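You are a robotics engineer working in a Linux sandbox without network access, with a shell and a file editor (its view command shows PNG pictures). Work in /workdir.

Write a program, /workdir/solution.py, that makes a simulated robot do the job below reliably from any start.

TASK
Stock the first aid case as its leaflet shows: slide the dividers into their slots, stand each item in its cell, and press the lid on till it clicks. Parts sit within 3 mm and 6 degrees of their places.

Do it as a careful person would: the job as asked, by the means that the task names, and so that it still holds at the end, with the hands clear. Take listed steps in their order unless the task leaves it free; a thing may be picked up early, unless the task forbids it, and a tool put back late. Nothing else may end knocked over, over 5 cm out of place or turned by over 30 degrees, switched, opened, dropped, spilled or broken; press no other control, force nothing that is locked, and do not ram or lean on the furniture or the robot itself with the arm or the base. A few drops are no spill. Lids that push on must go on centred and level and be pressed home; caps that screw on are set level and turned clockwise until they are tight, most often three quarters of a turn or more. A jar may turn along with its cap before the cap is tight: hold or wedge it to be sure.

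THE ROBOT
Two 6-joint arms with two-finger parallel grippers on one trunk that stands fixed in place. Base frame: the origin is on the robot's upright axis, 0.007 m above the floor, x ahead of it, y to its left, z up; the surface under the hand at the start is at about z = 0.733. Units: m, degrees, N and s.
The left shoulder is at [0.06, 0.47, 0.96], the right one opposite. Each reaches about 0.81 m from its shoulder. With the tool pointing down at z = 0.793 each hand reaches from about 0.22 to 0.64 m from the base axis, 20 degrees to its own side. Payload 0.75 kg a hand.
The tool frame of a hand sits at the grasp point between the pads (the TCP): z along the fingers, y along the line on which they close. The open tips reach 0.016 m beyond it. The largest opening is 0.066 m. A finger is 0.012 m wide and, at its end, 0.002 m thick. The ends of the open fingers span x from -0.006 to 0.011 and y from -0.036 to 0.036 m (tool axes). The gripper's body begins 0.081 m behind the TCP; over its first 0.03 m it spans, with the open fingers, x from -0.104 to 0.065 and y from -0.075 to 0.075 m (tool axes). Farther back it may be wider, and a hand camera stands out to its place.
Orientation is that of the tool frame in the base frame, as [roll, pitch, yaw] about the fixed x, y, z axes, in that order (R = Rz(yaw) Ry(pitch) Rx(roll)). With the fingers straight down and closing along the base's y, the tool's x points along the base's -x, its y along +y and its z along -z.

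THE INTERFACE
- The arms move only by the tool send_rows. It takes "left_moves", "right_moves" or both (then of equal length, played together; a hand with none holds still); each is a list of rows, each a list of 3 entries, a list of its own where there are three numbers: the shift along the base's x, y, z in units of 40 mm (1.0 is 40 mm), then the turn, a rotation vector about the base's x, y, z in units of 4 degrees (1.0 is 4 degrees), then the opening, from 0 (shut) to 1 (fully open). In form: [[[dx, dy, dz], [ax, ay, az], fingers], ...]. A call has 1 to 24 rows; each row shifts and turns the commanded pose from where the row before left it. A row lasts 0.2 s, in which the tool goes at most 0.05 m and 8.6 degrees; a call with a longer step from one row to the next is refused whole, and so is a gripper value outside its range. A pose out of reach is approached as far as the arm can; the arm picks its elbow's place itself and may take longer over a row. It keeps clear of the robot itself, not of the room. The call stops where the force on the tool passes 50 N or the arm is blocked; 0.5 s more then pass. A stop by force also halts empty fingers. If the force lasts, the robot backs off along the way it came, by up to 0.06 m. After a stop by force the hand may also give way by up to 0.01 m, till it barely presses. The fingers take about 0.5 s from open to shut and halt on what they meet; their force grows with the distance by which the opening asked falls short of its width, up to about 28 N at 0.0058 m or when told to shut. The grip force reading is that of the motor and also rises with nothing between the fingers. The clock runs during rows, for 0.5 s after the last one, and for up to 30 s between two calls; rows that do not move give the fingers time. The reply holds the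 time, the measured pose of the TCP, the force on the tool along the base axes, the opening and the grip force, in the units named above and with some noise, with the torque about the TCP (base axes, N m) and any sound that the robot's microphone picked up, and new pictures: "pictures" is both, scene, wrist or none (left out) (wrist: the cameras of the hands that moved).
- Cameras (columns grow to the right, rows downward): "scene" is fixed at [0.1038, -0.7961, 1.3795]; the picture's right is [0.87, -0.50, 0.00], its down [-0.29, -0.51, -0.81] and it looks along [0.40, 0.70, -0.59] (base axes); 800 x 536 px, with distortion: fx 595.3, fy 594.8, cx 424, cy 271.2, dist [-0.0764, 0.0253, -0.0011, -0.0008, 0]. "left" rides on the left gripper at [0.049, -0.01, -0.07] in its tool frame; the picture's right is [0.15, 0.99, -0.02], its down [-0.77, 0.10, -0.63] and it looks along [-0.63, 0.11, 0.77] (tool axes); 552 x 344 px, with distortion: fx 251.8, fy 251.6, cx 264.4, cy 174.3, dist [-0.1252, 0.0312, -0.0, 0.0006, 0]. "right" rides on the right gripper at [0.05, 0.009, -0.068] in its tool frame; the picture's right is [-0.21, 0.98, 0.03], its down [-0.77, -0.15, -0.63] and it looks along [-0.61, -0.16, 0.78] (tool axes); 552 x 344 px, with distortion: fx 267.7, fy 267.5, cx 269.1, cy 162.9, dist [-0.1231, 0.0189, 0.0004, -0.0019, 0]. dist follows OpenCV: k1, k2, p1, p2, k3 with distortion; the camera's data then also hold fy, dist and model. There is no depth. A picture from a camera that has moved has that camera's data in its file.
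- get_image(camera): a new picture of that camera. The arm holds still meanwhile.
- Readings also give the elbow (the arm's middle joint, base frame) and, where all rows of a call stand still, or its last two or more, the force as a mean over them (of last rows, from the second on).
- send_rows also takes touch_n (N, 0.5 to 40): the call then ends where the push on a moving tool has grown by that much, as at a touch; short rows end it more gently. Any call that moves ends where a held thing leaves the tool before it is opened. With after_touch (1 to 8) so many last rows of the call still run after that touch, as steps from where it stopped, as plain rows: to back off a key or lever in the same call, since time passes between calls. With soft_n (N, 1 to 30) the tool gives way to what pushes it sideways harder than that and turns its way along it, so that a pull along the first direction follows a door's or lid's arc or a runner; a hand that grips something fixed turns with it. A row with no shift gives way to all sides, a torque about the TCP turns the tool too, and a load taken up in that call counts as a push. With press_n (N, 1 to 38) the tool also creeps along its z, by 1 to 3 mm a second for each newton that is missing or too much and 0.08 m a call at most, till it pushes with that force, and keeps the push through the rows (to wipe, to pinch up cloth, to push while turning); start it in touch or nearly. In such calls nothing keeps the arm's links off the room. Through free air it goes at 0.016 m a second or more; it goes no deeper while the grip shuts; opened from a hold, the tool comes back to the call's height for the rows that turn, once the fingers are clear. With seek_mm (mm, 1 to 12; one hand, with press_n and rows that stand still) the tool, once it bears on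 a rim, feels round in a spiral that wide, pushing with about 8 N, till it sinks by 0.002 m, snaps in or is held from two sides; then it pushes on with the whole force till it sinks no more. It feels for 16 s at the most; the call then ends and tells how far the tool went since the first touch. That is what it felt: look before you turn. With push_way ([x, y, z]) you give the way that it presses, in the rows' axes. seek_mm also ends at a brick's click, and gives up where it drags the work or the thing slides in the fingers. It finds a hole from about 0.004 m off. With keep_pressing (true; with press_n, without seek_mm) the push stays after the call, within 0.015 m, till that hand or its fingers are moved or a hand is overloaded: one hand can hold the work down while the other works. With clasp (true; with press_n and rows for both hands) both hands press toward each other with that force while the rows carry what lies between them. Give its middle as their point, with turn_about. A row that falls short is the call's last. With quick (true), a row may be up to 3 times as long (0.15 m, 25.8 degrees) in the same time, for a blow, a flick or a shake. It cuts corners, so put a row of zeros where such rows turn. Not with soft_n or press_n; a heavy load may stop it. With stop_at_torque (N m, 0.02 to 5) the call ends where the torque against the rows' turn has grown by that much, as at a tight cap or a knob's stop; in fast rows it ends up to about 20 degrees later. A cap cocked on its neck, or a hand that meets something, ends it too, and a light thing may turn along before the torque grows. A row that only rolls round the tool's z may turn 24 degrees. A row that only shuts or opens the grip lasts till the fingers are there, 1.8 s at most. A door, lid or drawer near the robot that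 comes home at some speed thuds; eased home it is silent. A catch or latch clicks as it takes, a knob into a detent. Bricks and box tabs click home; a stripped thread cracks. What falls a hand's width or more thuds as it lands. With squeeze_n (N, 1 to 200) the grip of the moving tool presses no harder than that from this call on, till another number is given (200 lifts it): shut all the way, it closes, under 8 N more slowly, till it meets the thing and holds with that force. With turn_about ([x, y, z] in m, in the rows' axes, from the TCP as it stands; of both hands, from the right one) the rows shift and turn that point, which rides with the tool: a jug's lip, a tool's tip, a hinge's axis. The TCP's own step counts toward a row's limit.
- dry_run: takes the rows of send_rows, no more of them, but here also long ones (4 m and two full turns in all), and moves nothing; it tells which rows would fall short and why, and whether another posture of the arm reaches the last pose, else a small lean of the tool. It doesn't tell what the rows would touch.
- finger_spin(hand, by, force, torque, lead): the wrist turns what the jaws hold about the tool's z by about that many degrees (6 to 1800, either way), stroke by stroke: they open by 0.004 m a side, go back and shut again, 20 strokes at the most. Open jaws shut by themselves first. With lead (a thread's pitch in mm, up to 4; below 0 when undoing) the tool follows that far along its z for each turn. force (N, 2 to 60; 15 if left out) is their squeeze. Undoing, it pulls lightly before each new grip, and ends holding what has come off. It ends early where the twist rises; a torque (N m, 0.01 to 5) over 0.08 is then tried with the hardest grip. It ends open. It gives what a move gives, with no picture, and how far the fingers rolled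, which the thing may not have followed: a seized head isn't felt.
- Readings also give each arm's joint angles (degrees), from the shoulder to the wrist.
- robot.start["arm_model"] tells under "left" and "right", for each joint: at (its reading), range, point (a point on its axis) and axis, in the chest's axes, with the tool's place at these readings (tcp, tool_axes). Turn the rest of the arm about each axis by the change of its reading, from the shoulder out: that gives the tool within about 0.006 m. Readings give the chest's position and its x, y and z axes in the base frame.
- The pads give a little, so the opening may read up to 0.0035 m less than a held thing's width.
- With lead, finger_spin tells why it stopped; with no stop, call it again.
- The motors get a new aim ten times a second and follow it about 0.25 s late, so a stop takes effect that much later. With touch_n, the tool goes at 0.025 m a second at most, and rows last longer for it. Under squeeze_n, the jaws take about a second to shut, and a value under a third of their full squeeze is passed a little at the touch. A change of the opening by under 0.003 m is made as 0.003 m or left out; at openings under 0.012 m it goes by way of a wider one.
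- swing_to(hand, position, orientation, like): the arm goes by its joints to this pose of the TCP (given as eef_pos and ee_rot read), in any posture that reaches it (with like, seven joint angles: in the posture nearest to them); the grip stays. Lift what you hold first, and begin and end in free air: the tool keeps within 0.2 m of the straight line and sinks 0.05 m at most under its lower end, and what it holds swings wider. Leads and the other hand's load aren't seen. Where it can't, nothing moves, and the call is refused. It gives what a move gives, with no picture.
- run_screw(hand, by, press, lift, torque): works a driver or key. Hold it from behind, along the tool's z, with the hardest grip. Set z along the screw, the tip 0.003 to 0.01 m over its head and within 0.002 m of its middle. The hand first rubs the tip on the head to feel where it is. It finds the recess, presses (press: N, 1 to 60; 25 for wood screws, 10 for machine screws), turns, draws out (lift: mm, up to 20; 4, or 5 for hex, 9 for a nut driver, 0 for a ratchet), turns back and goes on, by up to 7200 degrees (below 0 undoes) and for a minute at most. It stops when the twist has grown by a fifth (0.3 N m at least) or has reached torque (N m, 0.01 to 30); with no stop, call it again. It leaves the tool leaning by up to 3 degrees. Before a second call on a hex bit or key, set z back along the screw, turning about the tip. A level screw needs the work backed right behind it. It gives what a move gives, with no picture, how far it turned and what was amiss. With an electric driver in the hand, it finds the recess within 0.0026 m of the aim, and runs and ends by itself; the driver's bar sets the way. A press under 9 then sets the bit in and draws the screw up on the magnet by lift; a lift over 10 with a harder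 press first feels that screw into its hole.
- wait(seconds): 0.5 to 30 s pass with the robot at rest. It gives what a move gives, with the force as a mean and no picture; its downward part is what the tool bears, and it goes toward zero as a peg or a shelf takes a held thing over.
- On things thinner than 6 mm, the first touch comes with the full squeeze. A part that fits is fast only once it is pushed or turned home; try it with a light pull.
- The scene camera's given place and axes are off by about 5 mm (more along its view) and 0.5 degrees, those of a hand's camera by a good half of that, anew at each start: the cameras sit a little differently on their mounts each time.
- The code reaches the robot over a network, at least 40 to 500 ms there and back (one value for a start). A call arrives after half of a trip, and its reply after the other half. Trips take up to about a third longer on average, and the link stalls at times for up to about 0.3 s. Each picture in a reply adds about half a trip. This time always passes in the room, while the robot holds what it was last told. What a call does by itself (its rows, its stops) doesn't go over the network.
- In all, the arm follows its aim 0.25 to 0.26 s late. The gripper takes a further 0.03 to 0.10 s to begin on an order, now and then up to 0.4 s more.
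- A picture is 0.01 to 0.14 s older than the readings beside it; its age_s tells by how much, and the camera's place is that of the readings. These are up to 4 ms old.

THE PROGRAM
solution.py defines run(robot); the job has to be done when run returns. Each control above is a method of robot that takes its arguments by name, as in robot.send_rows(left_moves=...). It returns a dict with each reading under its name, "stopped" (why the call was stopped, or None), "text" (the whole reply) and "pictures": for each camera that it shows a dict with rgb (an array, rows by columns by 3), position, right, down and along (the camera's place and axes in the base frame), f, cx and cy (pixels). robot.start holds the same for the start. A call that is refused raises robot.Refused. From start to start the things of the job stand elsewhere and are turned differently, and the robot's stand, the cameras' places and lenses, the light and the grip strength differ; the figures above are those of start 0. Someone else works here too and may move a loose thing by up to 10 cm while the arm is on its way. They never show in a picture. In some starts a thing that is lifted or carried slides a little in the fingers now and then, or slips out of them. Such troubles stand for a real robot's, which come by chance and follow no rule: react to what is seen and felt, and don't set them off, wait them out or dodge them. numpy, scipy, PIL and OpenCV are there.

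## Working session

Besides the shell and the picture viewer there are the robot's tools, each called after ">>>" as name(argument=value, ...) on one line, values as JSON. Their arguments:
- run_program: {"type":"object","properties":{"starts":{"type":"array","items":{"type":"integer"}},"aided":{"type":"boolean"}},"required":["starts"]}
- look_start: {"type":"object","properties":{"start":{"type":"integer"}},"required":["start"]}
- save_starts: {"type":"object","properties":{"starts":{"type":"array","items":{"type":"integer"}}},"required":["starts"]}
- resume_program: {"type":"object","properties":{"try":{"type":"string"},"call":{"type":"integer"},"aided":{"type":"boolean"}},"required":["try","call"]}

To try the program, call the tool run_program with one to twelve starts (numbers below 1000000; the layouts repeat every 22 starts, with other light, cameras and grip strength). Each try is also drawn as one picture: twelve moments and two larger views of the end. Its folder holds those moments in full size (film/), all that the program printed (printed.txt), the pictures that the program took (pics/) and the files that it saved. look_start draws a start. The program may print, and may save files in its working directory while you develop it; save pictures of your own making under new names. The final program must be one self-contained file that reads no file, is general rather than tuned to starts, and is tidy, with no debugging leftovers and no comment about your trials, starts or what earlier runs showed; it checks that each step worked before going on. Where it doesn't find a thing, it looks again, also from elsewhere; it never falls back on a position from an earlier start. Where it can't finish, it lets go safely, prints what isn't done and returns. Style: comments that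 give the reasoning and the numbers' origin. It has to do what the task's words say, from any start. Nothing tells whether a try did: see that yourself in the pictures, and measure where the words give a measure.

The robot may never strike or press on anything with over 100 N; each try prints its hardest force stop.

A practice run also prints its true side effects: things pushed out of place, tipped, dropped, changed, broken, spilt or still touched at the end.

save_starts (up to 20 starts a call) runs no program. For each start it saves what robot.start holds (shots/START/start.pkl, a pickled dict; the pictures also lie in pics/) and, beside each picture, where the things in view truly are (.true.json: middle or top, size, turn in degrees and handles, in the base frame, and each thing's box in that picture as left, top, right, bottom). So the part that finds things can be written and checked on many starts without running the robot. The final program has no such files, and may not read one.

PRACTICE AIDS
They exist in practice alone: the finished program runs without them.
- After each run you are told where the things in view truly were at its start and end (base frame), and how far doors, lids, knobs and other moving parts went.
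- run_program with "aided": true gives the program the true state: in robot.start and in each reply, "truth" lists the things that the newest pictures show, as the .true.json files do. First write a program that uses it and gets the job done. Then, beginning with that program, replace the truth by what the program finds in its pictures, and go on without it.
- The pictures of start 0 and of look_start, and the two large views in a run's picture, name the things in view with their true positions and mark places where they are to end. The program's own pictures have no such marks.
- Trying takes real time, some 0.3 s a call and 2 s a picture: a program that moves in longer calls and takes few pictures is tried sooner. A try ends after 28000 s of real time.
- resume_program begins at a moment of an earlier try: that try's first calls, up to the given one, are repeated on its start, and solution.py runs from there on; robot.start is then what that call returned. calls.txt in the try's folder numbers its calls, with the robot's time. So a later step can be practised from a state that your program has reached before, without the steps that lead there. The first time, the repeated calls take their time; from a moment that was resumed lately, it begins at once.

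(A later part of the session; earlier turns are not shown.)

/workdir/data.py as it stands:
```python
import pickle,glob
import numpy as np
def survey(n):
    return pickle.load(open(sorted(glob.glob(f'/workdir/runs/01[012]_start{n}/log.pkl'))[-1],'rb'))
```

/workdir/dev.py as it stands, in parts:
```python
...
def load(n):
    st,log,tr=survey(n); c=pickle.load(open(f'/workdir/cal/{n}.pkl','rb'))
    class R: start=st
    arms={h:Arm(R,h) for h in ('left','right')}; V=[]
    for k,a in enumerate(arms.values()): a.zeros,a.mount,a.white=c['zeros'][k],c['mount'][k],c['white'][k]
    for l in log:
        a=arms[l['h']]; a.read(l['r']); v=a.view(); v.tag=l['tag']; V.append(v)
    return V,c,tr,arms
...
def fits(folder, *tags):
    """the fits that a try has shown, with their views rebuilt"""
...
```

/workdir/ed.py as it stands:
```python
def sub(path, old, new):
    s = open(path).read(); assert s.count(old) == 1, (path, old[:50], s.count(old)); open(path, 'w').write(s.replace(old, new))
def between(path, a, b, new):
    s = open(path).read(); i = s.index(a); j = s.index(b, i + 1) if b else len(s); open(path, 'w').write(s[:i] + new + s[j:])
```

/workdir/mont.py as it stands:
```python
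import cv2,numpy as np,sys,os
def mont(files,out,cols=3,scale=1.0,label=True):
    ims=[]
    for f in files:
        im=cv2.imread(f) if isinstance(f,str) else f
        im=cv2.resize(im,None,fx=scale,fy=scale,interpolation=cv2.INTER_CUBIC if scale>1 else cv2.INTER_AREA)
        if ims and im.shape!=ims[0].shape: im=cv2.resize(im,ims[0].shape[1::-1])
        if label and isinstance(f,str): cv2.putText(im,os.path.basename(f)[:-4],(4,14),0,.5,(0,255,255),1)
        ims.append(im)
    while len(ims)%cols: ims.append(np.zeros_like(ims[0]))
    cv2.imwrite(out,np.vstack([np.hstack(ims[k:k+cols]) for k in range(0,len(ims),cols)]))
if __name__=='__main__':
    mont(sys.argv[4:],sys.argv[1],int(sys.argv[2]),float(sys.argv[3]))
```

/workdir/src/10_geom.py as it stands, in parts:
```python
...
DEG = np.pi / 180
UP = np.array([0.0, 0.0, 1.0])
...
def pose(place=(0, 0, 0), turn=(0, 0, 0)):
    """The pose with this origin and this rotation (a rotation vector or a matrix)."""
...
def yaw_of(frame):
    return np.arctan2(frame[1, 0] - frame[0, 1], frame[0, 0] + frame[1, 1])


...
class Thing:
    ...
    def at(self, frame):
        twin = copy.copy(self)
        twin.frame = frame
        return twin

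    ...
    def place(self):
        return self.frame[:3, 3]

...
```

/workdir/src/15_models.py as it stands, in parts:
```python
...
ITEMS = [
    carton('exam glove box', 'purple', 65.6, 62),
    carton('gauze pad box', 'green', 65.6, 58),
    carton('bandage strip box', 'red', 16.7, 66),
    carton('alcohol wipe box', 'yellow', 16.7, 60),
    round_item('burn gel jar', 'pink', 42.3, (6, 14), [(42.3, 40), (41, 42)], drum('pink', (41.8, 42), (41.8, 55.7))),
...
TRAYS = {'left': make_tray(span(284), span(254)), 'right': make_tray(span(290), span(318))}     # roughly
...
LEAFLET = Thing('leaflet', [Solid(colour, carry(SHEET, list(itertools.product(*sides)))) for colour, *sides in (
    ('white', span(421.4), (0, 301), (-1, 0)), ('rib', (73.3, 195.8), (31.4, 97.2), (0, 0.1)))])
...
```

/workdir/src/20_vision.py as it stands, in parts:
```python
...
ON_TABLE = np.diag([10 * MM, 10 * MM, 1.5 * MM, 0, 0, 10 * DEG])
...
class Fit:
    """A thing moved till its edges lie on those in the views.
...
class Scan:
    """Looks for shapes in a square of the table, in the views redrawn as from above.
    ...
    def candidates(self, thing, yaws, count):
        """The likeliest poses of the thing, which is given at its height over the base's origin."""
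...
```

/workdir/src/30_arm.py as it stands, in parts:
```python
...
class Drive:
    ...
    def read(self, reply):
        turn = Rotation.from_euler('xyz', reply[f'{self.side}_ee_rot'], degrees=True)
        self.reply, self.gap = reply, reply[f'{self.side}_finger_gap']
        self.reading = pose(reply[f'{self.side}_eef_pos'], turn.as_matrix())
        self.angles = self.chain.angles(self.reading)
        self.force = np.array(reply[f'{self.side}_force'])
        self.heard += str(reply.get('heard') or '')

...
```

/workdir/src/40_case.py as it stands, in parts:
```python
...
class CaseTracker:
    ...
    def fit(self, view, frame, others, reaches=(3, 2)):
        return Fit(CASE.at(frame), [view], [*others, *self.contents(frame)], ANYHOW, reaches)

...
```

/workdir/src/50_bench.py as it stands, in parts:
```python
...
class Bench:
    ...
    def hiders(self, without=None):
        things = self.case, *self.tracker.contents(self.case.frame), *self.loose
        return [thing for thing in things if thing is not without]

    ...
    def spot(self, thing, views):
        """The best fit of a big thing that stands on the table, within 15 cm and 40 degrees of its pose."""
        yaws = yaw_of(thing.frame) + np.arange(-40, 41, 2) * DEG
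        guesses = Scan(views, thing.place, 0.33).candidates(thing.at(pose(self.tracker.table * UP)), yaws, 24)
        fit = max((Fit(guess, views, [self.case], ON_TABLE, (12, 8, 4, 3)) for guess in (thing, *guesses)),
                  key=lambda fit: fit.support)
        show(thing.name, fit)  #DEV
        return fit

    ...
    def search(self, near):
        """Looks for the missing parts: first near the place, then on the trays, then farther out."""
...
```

```bash
cd /workdir && cat tail_dev.py; cat t_plan.py; cat dev.py | head -80
```

```text
# ---- development only ----
import os, pickle, time, traceback
np.set_printoptions(precision=1, suppress=True, linewidth=220)
class Dev:
    calls = 0; shots = 0; log = None; truth = {}; t = 0; pics = 0; fits = []
def note(*a):
    Dev.log = Dev.log or open('log.txt', 'w')
    print('%3d' % Dev.calls, *a, file=Dev.log, flush=True)
def brief(F):
    return '(%.1f %.1f %.1f y%.1f t%.1f)' % (*F[:3, 3] / MM, yaw_of(F) / DEG, tilt_of(F) / DEG)
def mmdeg(step):
    return step / spread(MM, DEG)
def overlay(view, things, others=()):
    im = cv2.resize(view.raw[..., ::-1].copy(), None, fx=1.5, fy=1.5, interpolation=cv2.INTER_CUBIC)
    for t in things:
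        o = Outline(view, t, [x for x in [*things, *others] if x is not t])
        for u in (o.pixels if o.count else []): cv2.circle(im, tuple(np.round((u + .5) * 1.5 - .5).astype(int).tolist()), 1, (0, 255, 0) if t.colour in ('orange', 'red', 'pink') else (0, 0, 255), -1)
    return im
def show(tag, fit, save=True):
    note('   fit', tag, brief(fit.thing.frame), 's%.2f c%.2f n%d' % (fit.support, fit.colouring, fit.count))
    for v in fit.views:
        if not hasattr(v, 'png'): v.png = cv2.imencode('.png', v.raw)[1]
    Dev.fits.append(dict(call=Dev.calls, tag=tag, name=fit.thing.name, frame=fit.thing.frame, guess=fit.guess, support=fit.support, others=[(t.name, t.frame) for t in fit.others], truth=Dev.truth,
        views=[dict(png=v.png, side=v.arm.side, white=v.arm.white, mount=v.arm.mount, tool=v.tool, gap=v.gap, focal=v.focal, centre=v.centre, distortion=v.distortion) for v in fit.views]))
    if save:
        for v in fit.views[-2:]:
            Dev.shots += 1; cv2.imwrite('d%03d_%03d_%s.jpg' % (Dev.calls, Dev.shots, tag.split()[0]), overlay(v, [fit.thing], fit.others))
def show_all(views, things):
    for v in views:
        Dev.shots += 1; cv2.imwrite('d%03d_%03d_all.jpg' % (Dev.calls, Dev.shots), overlay(v, things))
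class Saver(pickle.Pickler):
    def persistent_id(self, o):
        if isinstance(o, Tap): return 'robot'
        if isinstance(o, type) and globals().get(o.__name__) is o: return o.__name__
        return SHARED.get(id(o))
SHARED = {id(getattr(p, k) if k else p): (i, k) for i, p in enumerate([CASE, DIVIDER, LID, *ITEMS, ITEMS[6].squeezed]) for k in ('', 'solids', 'grips', 'widths', 'drawbacks')}
SAME = lambda part: part
def checkpoint(job):
    Dev.job = job
    note('CHECKPOINT', len(job.empty_seats), 'cpu %.0f' % time.process_time())
    Saver(open('state%d.pkl' % Dev.calls, 'wb')).dump(job)
    if len(job.empty_seats) <= STOP_AT: raise Stuck('stop')
STOP_AT = int(open('/workdir/stop_at.txt').read())
def restore(job, robot):
    if robot.start['t'] < .5: return job
    import glob
    for folder, call in (l.split() for l in open('/workdir/resume.txt')):
        class Loader(pickle.Unpickler):
            def persistent_load(self, k):
                if k == 'robot': return robot
                if isinstance(k, str): return globals()[k]
                p = [CASE, DIVIDER, LID, *ITEMS, ITEMS[6].squeezed][k[0]]
                return getattr(p, k[1]) if k[1] else p
        old = Loader(open(f'/workdir/runs/{folder}/state{call}.pkl', 'rb')).load()
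        if all(np.linalg.norm(a.reading[:3, 3] - b.reading[:3, 3]) < .004 for a, b in zip(old.arms, job.arms)):
            Dev.calls = int(call); note('restored', folder, call); return old
    raise RuntimeError('no state')
def truth_report():
    T = Dev.truth; c = [t for t in T if t['name'] == 'first aid case']
    if not c: return
    F = upright(*c[0]['centre'][:2], c[0]['foot_top_z'][0], c[0]['yaw'] * DEG); s = ''
    for t in T:
        p = carry(inverse(F), t['centre']) / MM
        if t is not c[0] and abs(p[0]) < 135 and abs(p[1]) < 75: s += ' %s%s/%s' % (t['name'][:3], p.round().astype(int), t.get('tilt'))
    note('   truth', brief(F), s)
def compare(thing, seen):
    T = Dev.truth; c = [t for t in T if t['name'] == 'first aid case']
    mine = carry(inverse(seen), thing.middle) / MM; rel = inverse(seen) @ thing.frame
    if not c: return
    F = upright(*c[0]['centre'][:2], c[0]['foot_top_z'][0], c[0]['yaw'] * DEG)
    if abs(wrap(yaw_of(F) - yaw_of(seen))) > 2: F = F @ upright(0, 0, 0, np.pi)
    t = min((t for t in T if t is not c[0]), key=lambda t: np.linalg.norm(carry(inverse(F), t['centre']) / MM - mine), default=None)
    if t: note('   truth', t['name'], carry(inverse(F), t['centre']) / MM, 'tilt', t.get('tilt'), 'yaw %.0f' % wrap(t.get('yaw', 0) - yaw_of(F) / DEG, 180), 'mine', mine, 'tilt %.1f yaw %.1f' % (tilt_of(rel) / DEG, wrap(yaw_of(rel) / DEG, 180)))
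class Tap:
    def __init__(self, robot):
        self.robot, self.start, self.Refused, self.replies = robot, robot.start, robot.Refused, []
    def __getattr__(self, name):
        def call(**k):
            r = getattr(self.robot, name)(**k); Dev.calls += 1
            c = dict(r); c['pictures'] = {n: {**p, 'rgb': cv2.imencode('.png', np.asarray(p['rgb']))[1]} for n, p in (r.get('pictures') or {}).items()}
            self.replies.append((name, k, c))
            if r.get('stopped'): note('STOPPED', r['stopped'])
            extra = [l for l in r.get('text', '').split('\n') if not l.startswith(('t:', 'left', 'right', 'chest', 'truth', 'stops so far', 'stopped in'))]
            if extra: note('TEXT', ' / '.join(extra)[:300])
            if 'truth' in r and r['truth']: Dev.truth = r['truth']
            return r
        return call
def final_errors(tap):
    """true offsets from the seats at the end; the case's yaw is refined by the dividers"""
    seats = Dev.job.seats; T = tap.get_image(camera='scene').get('truth')
    if not T or not seats: return
    c = [t for t in T if t['name'] == 'first aid case'][0]
    def errors(F):
        out = []
        for t in T:
            same = [s for s in seats if s.name in t['name'] and t is not c]
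            if same: out.append((t['name'], min(((carry(inverse(F), t['centre']) - s.middle) / MM for s in same), key=np.linalg.norm), t))
        return out
    F = min((upright(*c['centre'][:2], c['foot_top_z'][0], (c['yaw'] + d + h) * DEG) for d in np.linspace(-.5, .5, 11) for h in (0, 180)), key=lambda F: sum(min(e @ e, 9) * (1 if 'divider' in n else .1) for n, e, _ in errors(F)))
    note('FINAL', ' '.join('%s%s' % (n[:3], (e[:2].round(1).tolist() if abs(e[2]) < 1.5 else e.round(1).tolist())) + ('y%.0f' % y if 'box' in n and abs(y := wrap(t.get('yaw', 0) - c['yaw'], 180)) > 2 else '') + ('t%s' % t['tilt'] if t.get('tilt') else '') for n, e, t in errors(F) if np.linalg.norm(e) > 1.8 or (t.get('tilt') or 0) > 3 or 'box' in n and abs(wrap(t.get('yaw', 0) - c['yaw'], 180)) > 2).replace(', ', ','))
plain_run = run
def run(robot):
    tap = Tap(robot)
    try:
        plain_run(tap)
        if type(robot).__name__ != 'Replay': final_errors(tap)
    except Exception:
        note(traceback.format_exc()); print(traceback.format_exc()[-600:])
    if type(robot).__name__ != 'Replay':
        pickle.dump((robot.start, tap.replies), open('replies.pkl', 'wb')); pickle.dump(Dev.fits, open('fits.pkl', 'wb'))
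    print('calls', Dev.calls, 'cpu %.0f' % time.process_time())
from dev import *
import dev; dev.note=lambda *a:0
L=pickle.load(open('cal/leaflets.pkl','rb')); P={p.name:p for p in ITEMS+[LID]}; P['case divider']=DIVIDER
for n in map(int,sys.argv[1:]):
    V,c,tr,arms=load(n); z=c['case'][2,3]; T=pickle.load(open(f'cal/trays{n}.pkl','rb')); trays=[TRAYS[h].at(upright(*T[h][:2,3],z,yaw_of(T[h]))) for h in T]
    loose=[P[t[0]].at(t[1]) for t in pickle.load(open(f'cal/things{n}.pkl','rb')) if t[3]>.5]
    for v in V:
        if v.tag=='leaflet':
            r=read_drawing(v,Fit(LEAFLET.at(L[n]),[v],(),np.diag(spread(3*MM,.5*DEG)),(3,2)).thing)
            if r: seats=r
    case=CASE.at(c['case']); fix=trays+[LEAFLET.at(L[n])]; t0=time.time()
    borders=ConvexHull(np.concatenate([carry(t.frame,t.corners) for t in (*trays,case)])[:,:2]).equations
    print(n,end=':')
    for tasks in ([(arms['right'],s) for s in seats[:8]],[(arms['left'],s) for s in seats[8:]]+[(arms['right'],LID.at(LID_SEAT))]):
        ob=Terrain(0,fix+loose+[t.at(pose((0,.007,0))@t.frame) for t in trays if t.place[1]<case.place[1] and len(tasks)==8]); S=plan_station(case,tasks,ob,borders); S=case.frame if S is None else S
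        r=ob.room(np.array([case.frame]+plan_slide(case.frame,S,ob)),FOOT)/MM; print(' room %.0f %.0f'%(r[0],r[1:].min()),end='')
        m=plan_move(list(arms.values()),case,S,Terrain(z,fix+loose)).cost-3
        print(' ',S[:2,3],'%.0f'%(yaw_of(S)/DEG),'max %.1f move %.1f'%(max(least_effort(S[None],*t)[0] for t in tasks),m),end='')
        case=CASE.at(S); loose=[t for t in loose if t.name!='divider']
    print('  %.1fs'%(time.time()-t0))
import glob,time,pickle,sys
for _f in sorted(glob.glob('/workdir/src/*.py')): exec(compile(open(_f).read(),_f,'exec'))
from data import survey
from mont import mont
np.set_printoptions(precision=2,suppress=True,linewidth=200)
def draw(view,things,others=(),scale=1,col=(0,0,255)):
    im=cv2.resize(view.raw[...,::-1].copy(),None,fx=scale,fy=scale,interpolation=cv2.INTER_CUBIC)
    for t in things:
        o=Outline(view,t,[x for x in list(things)+list(others) if x is not t])
        if o.count:
            for u in o.pixels: cv2.circle(im,tuple(np.round((u+.5)*scale-.5).astype(int).tolist()),int(scale>2),col,-1)
    return im
def camframe(p): return pose(p['position'],Rotation.from_matrix(np.array([p['right'],p['down'],p['along']]).T).as_matrix())
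def load(n):
    st,log,tr=survey(n); c=pickle.load(open(f'/workdir/cal/{n}.pkl','rb'))
    class R: start=st
    arms={h:Arm(R,h) for h in ('left','right')}; V=[]
    for k,a in enumerate(arms.values()): a.zeros,a.mount,a.white=c['zeros'][k],c['mount'][k],c['white'][k]
    for l in log:
        a=arms[l['h']]; a.read(l['r']); v=a.view(); v.tag=l['tag']; V.append(v)
    return V,c,tr,arms
def shape_terms(o,thing,variants,h):
    """pixels per unit of each parameter"""
    P=carry(inverse(thing.frame),o.points); A,B=thing.edge_ends[:,0],thing.edge_ends[:,1]
    t=np.clip(((P[:,None]-A)*(B-A)).sum(2)/((B-A)**2).sum(1),0,1); k=np.linalg.norm(A+t[...,None]*(B-A)-P[:,None],axis=2).argmin(1); t=t[np.arange(len(P)),k]
    idx=[];off=0
    for so in thing.solids:
        idx.append(off+np.abs(so.edge_ends[:,:,None]-so.corners).sum(3).argmin(2)); off+=len(so.corners)
    idx=np.concatenate(idx)[k]; out=[]
    for w in variants:
        d=(w.corners-thing.corners)/h; out.append((((d[idx[:,0]]*(1-t[:,None])+d[idx[:,1]]*t[:,None])@thing.frame[:3,:3].T)*o.terms[:,:3]).sum(1))
    return np.array(out).T
def fit_shape(maker,p,inst,rounds=(4,3,2,2),fixed=(),prior=3.):
    """inst: list of [frame,views,others,freedom]; last fitted frames are returned"""
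    keys=[k for k in p if k not in fixed]; p=dict(p); cur=[i[0] for i in inst]; am=[np.zeros(i[3].shape[1]) for i in inst]
    for R in rounds:
        th=maker(**p); var=[maker(**{**p,k:p[k]+.05}) for k in keys]; N=np.eye(len(keys))/prior**2; b=np.zeros(len(keys)); sup=[]; back=[]
        for j,(F,views,others,fr) in enumerate(inst):
            t=th.at(nudged(F,fr@am[j])); os=[o for v in views if (o:=Outline(v,t,others)).count]
            if not os: back.append(None); continue
            off,fo=map(np.concatenate,zip(*(o.search(R) for o in os))); A=np.concatenate([o.terms for o in os])@fr; S=np.concatenate([shape_terms(o,t,var,.05) for o in os])
            off=off+A@am[j]; x=am[j]
            for it in range(4):
                w=fo*4*min(1,40*len(os)/len(fo))/(1+((off-A@x)/(R*.3))**2); Ni=np.linalg.inv(A.T@(A*w[:,None])+np.eye(A.shape[1])); x=Ni@A.T@(w*off)
            C=S.T@(A*w[:,None]); N+=S.T@(S*w[:,None])-C@Ni@C.T; b+=S.T@(w*off)-C@x; sup.append((fo*np.exp(-((off-A@x)/1.2)**2)).mean()); back.append((x,Ni@C.T))
        d=np.linalg.solve(N,b)
        for j,k in enumerate(back):
            if k: am[j]=k[0]-k[1]@d; cur[j]=nudged(inst[j][0],inst[j][3]@am[j])
        for k,x in zip(keys,d): p[k]=round(float(p[k]+x),2)
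    print(len(sup),'support %.2f'%np.mean(sup),p,np.sqrt(np.diag(np.linalg.inv(N))))
    return p,cur
BYNAME = {t.name: t for t in [CASE, DIVIDER, LID, LEAFLET, *ITEMS, *TRAYS.values()]}
def fits(folder, *tags):
    """the fits that a try has shown, with their views rebuilt"""
    import types
    for f in pickle.load(open(f'/workdir/runs/{folder}/fits.pkl', 'rb')):
        if tags and f['tag'] not in tags: continue
        vs = []
        for d in f['views']:
            v = View.__new__(View); v.raw = cv2.imdecode(d['png'], 1); v.arm = types.SimpleNamespace(side=d['side'], white=d['white'], mount=d['mount'])
            v.gap, v.focal, v.centre, v.distortion = d['gap'], d['focal'], d['centre'], d['distortion']; v.refresh(d['tool']); vs.append(v)
        yield types.SimpleNamespace(**{**f, 'views': vs, 'thing': BYNAME[f['name']].at(f['frame']), 'others': [BYNAME[n].at(F) for n, F in f['others']], 'folder': folder})
```

```bash
cd /workdir && cat src/20_vision.py
```

```text
# ----------------------------------------------------------------------------
# Seeing: known shapes are matched to the pictures' edges; colour only tells them apart
# ----------------------------------------------------------------------------

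# Hue and its leeway (degrees), least and most saturation, with the case's white as neutral.
COLOURS = {
    'white': (0, 180, 0.0, 0.16), 'rib': (0, 180, 0.0, 0.3), 'finger': (0, 180, 0.0, 1.0),
    'clear': (0, 180, 0.0, 0.35), 'label': (0, 180, 0.0, 0.3),
    'grey': (0, 180, 0.0, 0.09), 'black': (0, 180, 0.0, 0.25), 'orange': (26, 10, 0.48, 1.0),
    'red': (3, 10, 0.42, 1.0), 'pink': (328, 22, 0.17, 0.55), 'brown': (16, 12, 0.3, 0.8),
    'beige': (36, 12, 0.18, 0.42), 'yellow': (52, 12, 0.3, 1.0), 'green': (127, 14, 0.25, 1.0),
    'teal': (180, 14, 0.33, 1.0), 'blue': (216, 11, 0.33, 1.0), 'purple': (276, 13, 0.22, 1.0),
}
DARKNESS = {'finger': 2, 'rib': 1}      # darker than the background, and than white
GRID = 1.5 * MM                         # of the maps seen from above


def sample(image, pixels, method=cv2.INTER_LINEAR):
    """The image's values at a two-dimensional array of pixel positions."""
    return cv2.remap(image, pixels.astype(np.float32), None, method, borderMode=cv2.BORDER_REPLICATE)


def likeness(rgb, colour):
    """How well each pixel goes with the colour, from 0 to 1."""
    hue, saturation, _ = cv2.split(cv2.cvtColor(np.maximum(rgb, 0) + np.float32(6), cv2.COLOR_RGB2HSV))
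    middle, leeway, least, most = COLOURS[colour]
    off_hue = np.maximum(np.abs(wrap(hue - middle, 360)) - leeway, 0) / 10
    off_saturation = np.maximum(np.maximum(least - saturation, saturation - most), 0) / 0.08
    return np.exp(-off_hue ** 2 - off_saturation ** 2)


class View:
    """A picture from a hand's camera, and where that hand was."""

    def __init__(self, arm, picture):
        self.arm, self.angles, self.gap = arm, arm.angles, arm.gap
        self.raw = np.asarray(picture['rgb'])
        self.focal = np.array([picture['f'], picture['fy']])
        self.centre = np.array([picture['cx'], picture['cy']])
        self.distortion = np.array(picture['dist'], float)
        self.refresh()

    def refresh(self, tool=None):
        """Takes up what is known by now of the arm and its camera."""
        self.rgb = (self.raw / self.arm.white).astype(np.float32)
        self.tool = self.arm.true_pose(self.angles) if tool is None else tool
        self.frame = self.tool @ self.arm.mount
        self.eye = self.frame[:3, 3]
        self.fingers = make_fingers(round(self.gap / MM)).at(self.tool)

    def project(self, points):
        local = carry(inverse(self.frame), points)
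        x, y = np.moveaxis(local[..., :2] / np.maximum(local[..., 2:], 1e-4), -1, 0)
        k1, k2, p1, p2, k3 = self.distortion
        r2 = np.minimum(x * x + y * y, 3.0)     # the lens model holds only a little beyond the corners
        gain = 1 + r2 * (k1 + r2 * (k2 + r2 * k3)) + 2 * (p1 * np.clip(y, -2, 2) + p2 * np.clip(x, -2, 2))
        return np.stack([x * gain + p2 * r2, y * gain + p1 * r2], -1) * self.focal + self.centre

    def rays(self, pixels):
        flat = cv2.undistortPointsIter(((pixels - self.centre) / self.focal).reshape(-1, 1, 2), np.eye(3),
                                       self.distortion, None, None, (3, 20, 1e-7))[:, 0]
        return unit(np.c_[flat, np.ones(len(flat))]) @ self.frame[:3, :3].T

    def holds(self, pixels, border=3):
        return np.all((pixels > border) & (pixels < np.array(self.raw.shape[1::-1]) - 1 - border), -1)

    def open_sight(self):
        """At a quarter of the picture's size: 1 where the fingers aren't in the way."""
        pixels = np.stack(np.meshgrid(*[np.arange(0.0, size, 4) for size in self.raw.shape[1::-1]]), -1)
        clear = np.isinf(cast([self.fingers], self.eye, self.rays(pixels))[0])
        return cv2.erode(clear.reshape(pixels.shape[:2]).astype(np.float32), np.ones((3, 3)))

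    def rectified(self, points):
        """The picture drawn on a grid of points, and where it really shows them."""
        pixels = self.project(points)
        return sample(self.rgb, pixels), sample(self.open_sight, pixels / 4) * self.holds(pixels)


class Outline:
    """Points on the edges of a thing that show in a view, some pixels apart."""

    def __init__(self, view, thing, others):
        self.view, self.count = view, 0
        ends = thing.outline(view.eye)
        lengths = np.linalg.norm(np.cross(*unit(ends - view.eye).swapaxes(0, 1)), axis=1) * view.focal[0]
        points, along = spaced(ends, lengths, np.clip(lengths.sum() / 300, 2, 6))
        pixels = view.project(points)
        inside = view.holds(pixels)
        if not inside.any():
            return
        points, along, pixels = points[inside], along[inside], pixels[inside]
        slopes = (view.project(points[:, None] + 1e-5 * np.eye(3)) - pixels[:, None]) / 1e-5
        normals = unit(np.einsum('nk,nkj->nj', along, slopes))[:, ::-1] * [1, -1]
        across = pixels + np.array([-1.5, -0.1, 0.1, 1.5])[:, None, None] * normals
        hiders = [] if thing.name == 'fingers' else [view.fingers, *others]
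        depths, colours = (a.reshape(4, -1) for a in cast([thing], view.eye, view.rays(across)))
        hidden = cast(hiders, view.eye, view.rays(pixels + (across[::3] - pixels) * 2))[0].reshape(2, -1)
        distances = np.linalg.norm(points - view.eye, axis=1)
        # An edge shows where the colour changes or the surface bends, unless another lies too near.
        bent = np.abs(depths[0] + depths[3] - 2 * distances) > 0.5 * distances / view.focal[0]
        keep = (depths[1:3].max(0) > distances - MM) & (depths[1:3].min(0) > distances - 3 * MM)
        keep &= (hidden.min(0) > distances) & (colours[0] == colours[1]) & (colours[2] == colours[3])
        keep &= (bent | (colours[0] != colours[3])) & np.all(colours != 'hidden', 0) & np.any(colours != '', 0)
        keep &= (colours[0] != colours[3]) | ~np.isin(colours[0], list(DARKNESS))
        self.count, self.pixels, self.normals = keep.sum(), pixels[keep], normals[keep]
        self.colours, self.points = colours[::3, keep], points[keep]
        shifts = np.einsum('nkj,nj->nk', slopes[keep], self.normals)
        self.terms = np.c_[shifts, np.cross(self.points - thing.place, shifts)]     # pixels per step

    def edges(self, reach):
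        """Along each normal: offsets, the contrast of an edge there (or 0), and how well its colours fit."""
        offsets = np.arange(-reach - 1.5, reach + 1.6, 0.5)
        strips = sample(self.view.rgb, self.pixels[:, None] + offsets[:, None] * self.normals[:, None],
                        cv2.INTER_CUBIC)
        change = ndimage.gaussian_filter1d(strips, 1.2, axis=1, order=1, mode='nearest')[:, 3:-3]
        contrast = np.linalg.norm(change, axis=2)
        fitting = np.ones_like(contrast)
        for before, after in set(zip(*self.colours)):
            rows = (self.colours[0] == before) & (self.colours[1] == after)
            for colour, other, part in ((before, after, slice(0, -6)), (after, before, slice(6, None))):
                like = likeness(strips[rows, part], colour or other)
                fitting[rows] *= 0.2 + 0.8 * (like if colour else 1 - like)
            fitting[rows] *= change[rows].sum(2) * (DARKNESS.get(before, 0) - DARKNESS.get(after, 0)) >= 0
        low, peak, high = contrast[:, :-2], contrast[:, 1:-1], contrast[:, 2:]
        between = np.clip(0.25 * (low - high) / np.minimum(low - 2 * peak + high, -1e-6), -0.25, 0.25)
        return offsets[4:-4] + between, peak * ((peak >= high) & (peak > low) & (peak > 3)), fitting[:, 1:-1]

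    def search(self, reach):
        """How far along each normal the likeliest edge lies, and how well its colours fit (0 for none)."""
        offsets, contrast, fitting = self.edges(reach)
        best = np.arange(self.count), (np.sqrt(contrast) * fitting * np.exp(-(offsets / reach) ** 2 / 2)).argmax(1)
        return offsets[best], fitting[best] * (contrast[best] > 0)


def outlines_of(thing, views, others):
    return [outline for view in views if (outline := Outline(view, thing, others)).count]


def spaced(ends, lengths, spacing):
    """Evenly spaced points on line segments, and the segments' directions there."""
    totals = np.cumsum(lengths)
    marks = np.arange(spacing / 2, totals[-1], spacing)
    edge = np.searchsorted(totals, marks)
    along = ends[edge, 1] - ends[edge, 0]
    return ends[edge, 0] + along * ((totals[edge] - marks) / lengths[edge])[:, None], unit(along)


ON_TABLE = np.diag([10 * MM, 10 * MM, 1.5 * MM, 0, 0, 10 * DEG])
ANYHOW = np.diag(spread(20 * MM, 5 * DEG))


class Fit:
    """A thing moved till its edges lie on those in the views.

    The columns of `freedom` are the steps by which its pose may be off. `support` is the share of
    its outline that the pictures confirm, `covariance` how well that fixes its pose.
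    """

    def __init__(self, thing, views, others=(), freedom=ON_TABLE, reaches=(5, 3, 2), amounts=(0,) * 6):
        self.views, self.others, self.thing = views, others, thing.at(nudged(thing.frame, freedom @ amounts))
        self.guess = thing.frame  #DEV
        for reach in reaches:
            self.support, self.merit, self.count, self.covariance = 0.0, 0.0, 0, freedom @ freedom.T
            if not (outlines := outlines_of(self.thing, views, others)):
                return
            terms = np.concatenate([outline.terms for outline in outlines]) @ freedom
            offsets, fitting = map(np.concatenate, zip(*(outline.search(reach) for outline in outlines)))
            offsets, self.count = offsets + terms @ amounts, len(terms)
            # Neighbours err alike, so a view counts as 40 points at most, good to half a pixel.
            worth = (fitting > 0) * min(1, 40 * len(outlines) / self.count) / 0.5 ** 2
            for scale in np.array([0.6, 0.4, 0.3, 0.2, 0.2]) * reach:
                weights = worth / (1 + ((offsets - terms @ amounts) / scale) ** 2)
                normal = terms.T @ (terms * weights[:, None]) + np.eye(6)
                amounts = np.linalg.solve(normal, terms.T @ (weights * offsets))
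            self.thing.frame = nudged(thing.frame, freedom @ amounts)
            self.covariance = freedom @ np.linalg.solve(normal, freedom.T)
            hits = np.exp(-((offsets - terms @ amounts) / 1.2) ** 2) / (self.count + 5)
            self.support, self.merit = hits @ (fitting > 0), hits @ np.sqrt(fitting) - unlikelihood(amounts)

    def colouring(self):
        """How well the pixels that the thing covers go with its colours."""
        total, count = 0.0, 1e-9
        for view in self.views:
            for colour, rgb in covered(view, self.thing, self.others).items():
                total, count = total + likeness(rgb[None], colour).sum(), count + len(rgb)
        return total / count

    @property
    def quality(self):
        return self.support * self.colouring

    @property
    def confirmed(self):
        """Stray edges alone give a support of 0.2 to 0.4."""
        return self.support > 0.42 and self.colouring > 0.3 and self.quality > 0.24


def unlikelihood(amounts):
    return 0.015 * np.log1p(np.square(amounts)).sum(-1)


def best_fit(thing, views, others, freedom):
    """A fit that isn't caught by stray edges: a swarm of poses settles on ever less blurred ones."""
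    starts = [np.zeros(6)]
    if outlines := outlines_of(thing, views, others):
        terms = np.concatenate([outline.terms for outline in outlines]) @ freedom
        reach = int(np.clip(2 * np.linalg.norm(terms, axis=1).mean(), 8, 48))
        _, contrast, fitting = map(np.concatenate, zip(*(outline.edges(reach) for outline in outlines)))
        chance = np.random.default_rng(0)
        rows = chance.permutation(len(terms))[:250]
        terms, marks = terms[rows], np.pad(np.sqrt(fitting * np.minimum(contrast / 8, 1))[rows], ((0, 0), (9, 9)))
        swarms = chance.normal(size=(6, 200, 6)) * np.linspace(0.4, 1.4, 6)[:, None, None]
        for blur in np.geomspace(reach / 5, 0.8, 12):
            size = 2 * int(3 * blur) + 1
            hill = np.exp(-np.linspace(-1.5, 1.5, size) ** 2)[None] - 1
            blurred = ndimage.grey_dilation(marks, structure=hill, mode='constant')
            cells = np.clip((2 * swarms @ terms.T + marks.shape[1] / 2).astype(int), 0, marks.shape[1] - 1)
            scores = blurred[np.arange(len(terms)), cells].mean(2) - unlikelihood(swarms)
            fittest = np.take_along_axis(swarms, np.argsort(-scores)[:, :20, None], 1)
            scatter = np.linalg.cholesky(np.linalg.inv(12 * terms.T @ terms / len(terms) / blur ** 2 + 4 * np.eye(6)))
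            swarms = np.tile(fittest, (1, 10, 1)) + chance.normal(size=swarms.shape) @ scatter.T
        for start in fittest[np.argsort(-scores.max(1))[:4], 0]:
            if np.all(np.abs((starts - start) @ terms.T).mean(1) > 0.7):
                starts.append(start)
    return max((Fit(thing, views, others, freedom, (4, 3, 2), start) for start in starts), key=lambda fit: fit.merit)


def covered(view, thing, others=()):
    """For each of the thing's colours, samples of the picture where that colour should show."""
    corners = np.clip(view.project(carry(thing.frame, thing.corners)), 0, np.array(view.raw.shape[1::-1]) - 1)
    pixels = np.stack(np.meshgrid(*np.linspace(corners.min(0), corners.max(0), 36).T), -1)
    rays = view.rays(pixels)
    depths, colours = cast([thing], view.eye, rays)
    shown = (depths < cast([view.fingers, *others], view.eye, rays)[0]) & (colours != 'hidden')
    rgb = sample(view.rgb, pixels).reshape(-1, 3)
    return {colour: rgb[shown & (colours == colour)] for colour in set(colours[shown])}


class Scan:
    """Looks for shapes in a square of the table, in the views redrawn as from above.

    A thing's top edges fall on each other in all views when these are drawn at the edges' height.
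    """

    def __init__(self, views, middle, half_width):
        self.views, self.levels = views, {}
        steps = np.arange(-half_width, half_width, GRID)
        self.places = np.stack(np.meshgrid(middle[0] + steps, middle[1] + steps, indexing='ij'), -1)

    def level(self, height):
        """Each view at that height with its share in each cell, and the edges' mean orientation."""
        key = round(height / (2 * MM))
        if key not in self.levels:
            points = np.dstack([self.places, np.full(self.places.shape[:2], key * 2 * MM)])
            images, shown = zip(*(view.rectified(points) for view in self.views))
            shares = (np.array(shown) / (np.sum(shown, 0) + 0.4)).astype(np.float32)
            edges = 0
            for image, share in zip(images, shares):
                smooth = cv2.GaussianBlur(np.log(image + 25), (0, 0), 0.7)
                slope = cv2.Sobel(smooth, -1, 0, 1) + 1j * cv2.Sobel(smooth, -1, 1, 0)
                edges = edges + share * (slope ** 2).sum(2) / ((np.abs(slope) ** 2).sum(2) + 0.1)
            self.levels[key] = images, shares, cv2.GaussianBlur(np.dstack([edges.real, edges.imag]), (0, 0), 0.8)
        return self.levels[key]

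    @staticmethod
    def summed(image, offsets, weights):
        """For each cell, the weighted sum of the image at these offsets (complex) from it."""
        cells = np.round(np.array([offsets.real, offsets.imag]) / GRID).astype(int)
        half = np.abs(cells).max(1, keepdims=True)
        kernel = np.zeros(2 * half[:, 0] + 1, np.float32)
        np.add.at(kernel, tuple(cells + half), weights)
        return cv2.filter2D(image, -1, kernel, borderType=cv2.BORDER_CONSTANT)

    def candidates(self, thing, yaws, count):
        """The likeliest poses of the thing, which is given at its height over the base's origin."""
        eye, sign = 1000 * UP, thing.sign.at(thing.frame)
        ends = sign.outline(eye)
        rim, along = spaced(ends, np.linalg.norm(np.diff(ends[..., :2], axis=1)[:, 0], axis=1), GRID)
        beside = rim + np.array([-0.5, 0.5])[:, None, None] * MM * unit(np.cross(along, UP))
        depths, colours = (a.reshape(2, -1) for a in cast([sign], eye, unit(beside.reshape(-1, 3) - eye)))
        tops = np.maximum(eye[2] - depths, 0)
        shows = (colours[0] != colours[1]) | (np.abs(tops[0] - tops[1]) > 4 * MM)
        shows &= np.abs(tops.max(0) - rim[:, 2]) < MM
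        rim, normals = rim[shows], unit(along[shows, :2]) @ [1j, -1]
        layers = [(rim[part, :2] @ [1, 1j], normals[part] ** 2 / len(rim), self.level(rim[part, 2].mean())[2])
                  for part in by_height(rim, 8 * MM)]
        body = sign.inner_points
        fills = []
        for part in by_height(body, 12 * MM):
            images, shares, _ = self.level(body[part, 2].mean())
            like = sum(share * likeness(image, thing.colour) for image, share in zip(images, shares))
            fills.append((body[part, :2] @ [1, 1j], like))
        scores = []
        for turn in np.exp(1j * np.asarray(yaws)):
            edges = sum(self.summed(image[..., 0], points * turn, (weights * turn ** 2).real)
                        + self.summed(image[..., 1], points * turn, (weights * turn ** 2).imag)
                        for points, weights, image in layers)
            colour = sum(self.summed(like, points * turn, 1 / len(body)) for points, like in fills)
            scores.append(edges * (0.05 + colour))
        best, which = np.max(scores, 0), np.argmax(scores, 0)
        peaks = np.argwhere((best == ndimage.maximum_filter(best, 11)) & (best > 0))
        peaks = sorted(map(tuple, peaks), key=lambda cell: -best[cell])[:count]
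        self.scores = [best[cell] for cell in peaks]  #DEV
        return [thing.at(upright(*self.places[cell], 0, yaws[which[cell]]) @ thing.frame) for cell in peaks]


def by_height(points, step):
    """Masks that sort the points into layers from the top down; scant layers are left out."""
    layers = ((points[:, 2].max() - points[:, 2]) // step).astype(int)
    return [layers == k for k in np.flatnonzero(np.bincount(layers) > 0.1 * len(points))]
```

```bash
cd /workdir && python3 mont.py v/a.png 3 0.55 $(ls runs/034_start76/d02[47]_*tray.jpg | head -3) $(ls runs/034_start87/d02[47]_*tray.jpg | head -3) 2>&1 | tail -3; cat t_tray2.py
```

```text
from dev import *
ims=[]
def tray(l,w):
    return Thing('tray',[block('white',span(l),span(w),(6,8))])
for fo in ('018_start0','018_start5','018_start7','018_start13'):
    z=[f for f in fits(fo,'case')][13].frame[2,3]
    for f in fits(fo,'item tray','divider tray'):
        if len(f.views)<3: continue
        l,w=f.thing.size[:2]/MM; F=upright(*f.frame[:2,3],z,yaw_of(f.frame)); fr=ON_TABLE*[1,1,.3,1,1,1]
        R=[(Fit(tray(l*a,w*b).at(F),f.views,(),fr,(8,4,3)),a,b) for a in np.arange(.91,1.095,.015) for b in np.arange(.91,1.095,.015) if abs(a-b)<.05]
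        R.sort(key=lambda r:-r[0].support); print(fo,f.name,[('%.2f'%r[0].support,round(r[1],3),round(r[2],3)) for r in R[:4]],'%.1f'%((R[0][0].thing.place[2]-z)/MM))
        ims.append(draw(f.views[1],[R[0][0].thing]))
cv2.imwrite('v/a.png',np.vstack([np.hstack(ims[i:i+2]) for i in (0,4)]))
```

View /workdir/v/a.png

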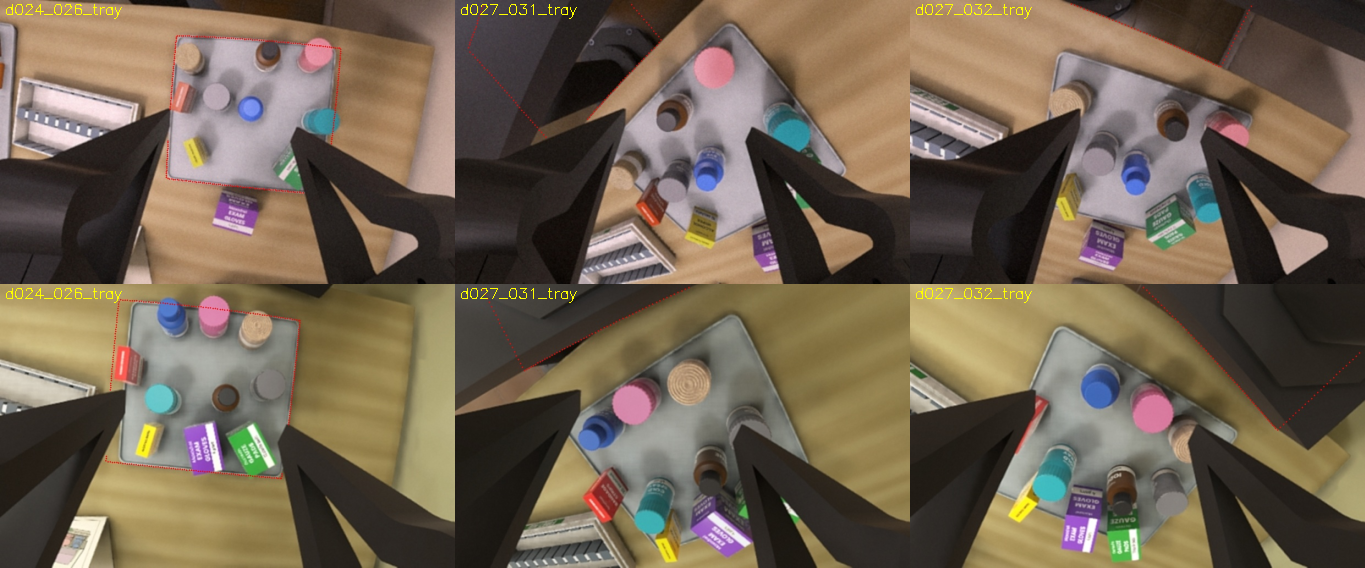

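```bash
cd /workdir && cat > t.py <<'E'
import re,glob,numpy as np
np.set_printoptions(precision=0,suppress=True,linewidth=200)
rows=[]
for f in sorted(glob.glob('runs/0[23]*/log.txt')):
    L=open(f).read().split('\n'); 
    def P(l):
        m=re.search(r'\((\S+) (\S+) (\S+) y(\S+) t\S+ s(\S+) c(\S+) n(\d+)',l); return np.array(m.groups(),float)
    tr=[P(l) for l in L if ' fit tray' in l and int(l.split()[0])<34]
    if len(tr)!=6: continue
    k=[i for i,l in enumerate(L) if ' fit tray' in l][0]
    c=[P(l) for l in L[:k] if ' fit case' in l][-1]; a=np.radians(c[3]); R=np.array([[np.cos(a),np.sin(a)],[-np.sin(a),np.cos(a)]])
    lf=[P(l) for l in L[:k] if ' fit leaflet' in l][-1]
    rows.append(np.r_[R@(tr[2][:2]-c[:2]),np.linalg.norm(tr[0][:2]-tr[2][:2]),tr[2][4:6]*100,R@(tr[5][:2]-c[:2]),np.linalg.norm(tr[3][:2]-tr[5][:2]),tr[5][4:6]*100,R@(lf[:2]-c[:2])])
    if rows[-1][2]>25 or rows[-1][7]>25 or min(rows[-1][[3,8]])<70: print(f.split('/')[1],rows[-1])
rows=np.array(rows); ok=rows[:,7]<200; print(len(rows)); print(rows[ok].min(0)); print(rows[ok].max(0))
E
python3 t.py; df -h /workdir | tail -1; du -sh runs
```

```text
025_start72 [ 303. -109.    2.   80.   98. -318.  -44.   37.   86.  100.   -9.  152.]
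034_start76 [ 327.   -2.    2.   91.   97. -209. -393.  319.   55.   51.   29.  231.]
034_start82 [ 339.  -10.    1.   86.   99. -131. -368.  350.   68.   77.   52.  241.]
034_start85 [ 325.   -7.  128.   74.   97. -311.  -53.    3.   81.   99.   27.  217.]
034_start86 [ 313.   10.   49.   89.   97. -304. -126.   75.   76.   98.  -17.  168.]
034_start87 [ 310.    8.    0.   93.   98. -286. -430.  318.   42.   90.    8.  201.]
23
[ 295. -127.    0.   74.   95. -333. -169.    1.   70.   98.  -58.  150.]
[ 342.   32.  128.   92.   98. -249.   27.   75.   89.  100.   47.  230.]
/dev/vda        252G   11G   71G  14% /
9.1G	runs
```

```bash
cd /workdir && cat > t_tray3.py <<'E'
from dev import *
import dev; dev.note=lambda *a:0
out=[]
for fo in sorted(glob.glob('runs/0[23]*/fits.pkl'))[int(sys.argv[1])::2]:
    fo=fo.split('/')[1]
    try: F=[f for f in fits(fo,'case','tray','leaflet',*[p.name for p in ITEMS],'divider','lid') if f.call<34]
    except Exception as e: print(fo,e); continue
    T=[f for f in F if f.tag=='tray']
    if len(T)!=6: continue
    case=[f for f in F if f.tag=='case' and f.call<T[0].call][-1].thing; z=T[2].frame[2,3]
    for k,(side,sign) in enumerate((('right',-1),('left',1))):
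        parts=[f.thing for f in F if f.call==T[3*k+1].call and f.tag not in('tray','case') and f.support>.5]
        guess=TRAYS[side].at(case.frame@pose((-sign*.31,-.05,0)))
        for stage in 0,1:
            views=T[3*k+stage].views
            yaws=yaw_of(guess.frame)+np.arange(-40,41,2)*DEG
            G=Scan(views,guess.place,.33).candidates(guess.at(pose(z*UP)),yaws,24)
            R=[Fit(g,views,[case]+parts*stage,ON_TABLE,(12,8,4,3)) for g in G]
            out.append((fo,side,stage,T[3*k+2].frame[:2,3],T[3*k].frame[:2,3],guess.place[:2],np.array([p.place[:2] for p in parts]),np.array([[*r.thing.place[:2],r.support,r.count,r.colouring,r.merit] for r in R])))
pickle.dump(out,open(f'/tmp/tray{sys.argv[1]}.pkl','wb'))
E
(timeout 560 python3 t_tray3.py 0 2>&1 | tail -3) & (timeout 560 python3 t_tray3.py 1 2>&1 | tail -3); wait; ls -la /tmp/tray*.pkl
```

```text
-rw-r--r-- 1 agent agent 67926 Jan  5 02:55 /tmp/tray0.pkl
-rw-r--r-- 1 agent agent 74098 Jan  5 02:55 /tmp/tray1.pkl
```

```bash
cd /workdir && cat > t.py <<'E'
import pickle,numpy as np
np.set_printoptions(precision=2,suppress=True,linewidth=200)
D=pickle.load(open('/tmp/tray0.pkl','rb'))+pickle.load(open('/tmp/tray1.pkl','rb'))
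for name,key in dict(sup=lambda R:R[:,2],q=lambda R:R[:,2]*R[:,4],sq=lambda R:R[:,2]*R[:,3]**.5,qsq=lambda R:R[:,2]*R[:,4]*R[:,3]**.5,qn=lambda R:R[:,2]*R[:,4]*R[:,3],ex=lambda R:(R[:,2]-.25)*R[:,4]*R[:,3]).items():
  for stage in 0,1:
    m=[]
    for fo,side,st,true,first,guess,parts,R in D:
        if st!=stage: continue
        if true[0]<.2: true=first
        R=R[np.linalg.norm(R[:,:2]-guess,axis=1)<.2]; good=np.linalg.norm(R[:,:2]-true,axis=1)<.025; s=key(R)
        m.append(s[good].max(initial=0)/s[~good].max(initial=1e-3))
    print(name,stage,np.sort(m)[:9])
for fo,side,st,true,first,guess,parts,R in D:
    if st: print('%d/%d %.0f'%((np.abs(parts-(true if true[0]>.2 else first)).max(1)<.15).sum(),len(parts),1000*np.linalg.norm(parts.mean(0)-(true if true[0]>.2 else first))),end=' | ')
E
python3 t.py
```

```text
sup 0 [0.75 0.82 0.82 0.83 0.84 0.9  0.9  0.9  0.91]
sup 1 [1.02 1.13 1.14 1.18 1.18 1.19 1.2  1.21 1.21]
q 0 [0.83 0.9  0.91 0.92 1.   1.   1.01 1.03 1.07]
q 1 [1.17 1.22 1.26 1.28 1.29 1.3  1.31 1.35 1.36]
sq 0 [0.72 0.86 0.86 0.87 0.92 0.92 0.94 1.01 1.02]
sq 1 [0.94 1.07 1.11 1.12 1.16 1.18 1.19 1.2  1.24]
qsq 0 [0.86 0.87 0.88 1.01 1.03 1.07 1.1  1.1  1.13]
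qsq 1 [1.2  1.29 1.32 1.32 1.32 1.39 1.4  1.41 1.44]
qn 0 [0.82 0.83 0.94 0.96 1.01 1.04 1.06 1.07 1.09]
qn 1 [1.23 1.29 1.32 1.35 1.36 1.37 1.37 1.39 1.39]
ex 0 [0.68 0.76 0.77 1.03 1.03 1.03 1.04 1.13 1.19]
ex 1 [1.37 1.46 1.47 1.54 1.55 1.58 1.63 1.64 1.77]
9/9 68 | 10/10 3 | 9/9 65 | 10/10 16 | 9/9 68 | 10/10 21 | 9/9 65 | 10/10 15 | 9/9 63 | 10/10 13 | 8/9 65 | 10/10 4 | 9/9 69 | 10/10 7 | 9/9 66 | 9/10 7 | 9/9 68 | 10/10 10 | 9/9 60 | 10/10 23 | 9/9 64 | 10/10 6 | 9/9 67 | 10/10 9 | 9/9 68 | 10/10 8 | 9/9 67 | 10/10 8 | 9/9 68 | 10/10 8 | 9/9 65 | 10/10 16 | 9/9 66 | 9/10 5 | 9/9 68 | 10/10 21 | 9/9 65 | 10/10 8 | 9/9 68 | 10/10 15 | 8/9 68 | 10/10 22 | 9/9 64 | 10/10 12 | 9/9 72 | 10/10 25 | 
```

```bash
cd /workdir
cat > t.py <<'E'
from ed import *
sub('src/20_vision.py','''    @property
    def confirmed(self):''','''    @property
    def evidence(self):
        """Also counts how much is in view, as any straight edge confirms a sliver of a big thing."""
        return (self.support - 0.25) * self.colouring * self.count

    @property
    def confirmed(self):''')
sub('src/50_bench.py','''within 15 cm and 40 degrees of its pose."""''','''within 20 cm and 40 degrees of its pose."""''')
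sub('src/50_bench.py','''        fit = max((Fit(guess, views, [self.case], ON_TABLE, (12, 8, 4, 3)) for guess in (thing, *guesses)),
                  key=lambda fit: fit.support)
''','''        fit = max((Fit(guess, views, self.hiders(), ON_TABLE, (12, 8, 4, 3)) for guess in (thing, *guesses)
                   if np.linalg.norm(guess.place - thing.place) < 0.2), key=lambda fit: fit.evidence)
''')
E
python3 t.py; cat > t_leaf4.py <<'E'
from dev import *
import dev; dev.note=lambda *a:0
for fo in sorted(glob.glob('runs/0[23]*/fits.pkl'))[int(sys.argv[1])::2]:
    fo=fo.split('/')[1]
    F=[f for f in fits(fo,'case','leaflet','panel') if f.call<24]
    T=[f for f in F if f.tag=='leaflet']
    if not T: continue
    case=[f for f in F if f.tag=='case' and f.call<T[0].call][-1].thing; z=case.frame[2,3]; true=[f for f in F if f.tag=='panel'][-1].thing
    guess=LEAFLET.at(case.frame@pose((0,.2,0))); views=T[0].views
    G=Scan(views,guess.place,.33).candidates(guess.at(pose(z*UP)),yaw_of(guess.frame)+np.arange(-40,41,2)*DEG,24)
    R=[Fit(g,views,[case],ON_TABLE,(12,8,4,3)) for g in G if np.linalg.norm(g.place-guess.place)<.2]
    good=np.array([np.linalg.norm(r.thing.place-true.place)<.012 for r in R]); s=np.array([r.support for r in R]); e=np.array([r.evidence for r in R])
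    print(fo[-7:],'%.2f/%.2f  %.1f  sup@best %.2f'%(s[good].max(initial=0),s[~good].max(),e[good].max(initial=0)/e[~good].max(),s[e.argmax()]),end=' | ')
E
(timeout 560 python3 t_leaf4.py 0 2>&1 | tail -3) & (timeout 560 python3 t_leaf4.py 1 2>&1 | tail -3); wait
python3 - <<'E'
import pickle,numpy as np
D=pickle.load(open('/tmp/tray0.pkl','rb'))+pickle.load(open('/tmp/tray1.pkl','rb'))
print(); print(np.sort([R[((R[:,2]-.25)*R[:,3]*R[:,4]).argmax(),2] for fo,side,st,*_,R in D if st]).round(2)[:8])
E
```

```text
start12 0.89/0.68  1.7  sup@best 0.89 | start71 0.93/0.39  4.5  sup@best 0.93 | start12 0.92/0.30  16.9  sup@best 0.92 | start71 0.93/0.46  2.6  sup@best 0.93 | start73 0.83/0.43  2.5  sup@best 0.83 | start75 0.92/0.34  5.4  sup@best 0.92 | start77 0.93/0.21  -18.5  sup@best 0.93 | start79 0.00/0.84  0.0  sup@best 0.84 | start76 0.82/0.35  5.7  sup@best 0.82 | start82 0.88/0.59  1.8  sup@best 0.88 | start85 0.90/0.34  6.7  sup@best 0.90 | start87 0.76/0.18  -16.0  sup@best 0.76 | start62 0.91/0.40  4.0  sup@best 0.91 | start72 0.83/0.35  4.7  sup@best 0.83 | start62 0.93/0.40  4.0  sup@best 0.93 | start72 0.88/0.35  5.2  sup@best 0.88 | start74 0.90/0.39  5.7  sup@best 0.90 | start76 0.81/0.48  2.3  sup@best 0.81 | start78 0.89/0.31  12.6  sup@best 0.89 | start80 0.87/0.39  3.8  sup@best 0.87 | start81 0.91/0.33  6.5  sup@best 0.91 | start83 0.90/0.59  1.9  sup@best 0.90 | start86 0.94/0.24  -75.1  sup@best 0.94 | start89 0.87/0.17  -10.1  sup@best 0.87 | 
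[0.44 0.55 0.56 0.56 0.57 0.58 0.61 0.61]
```

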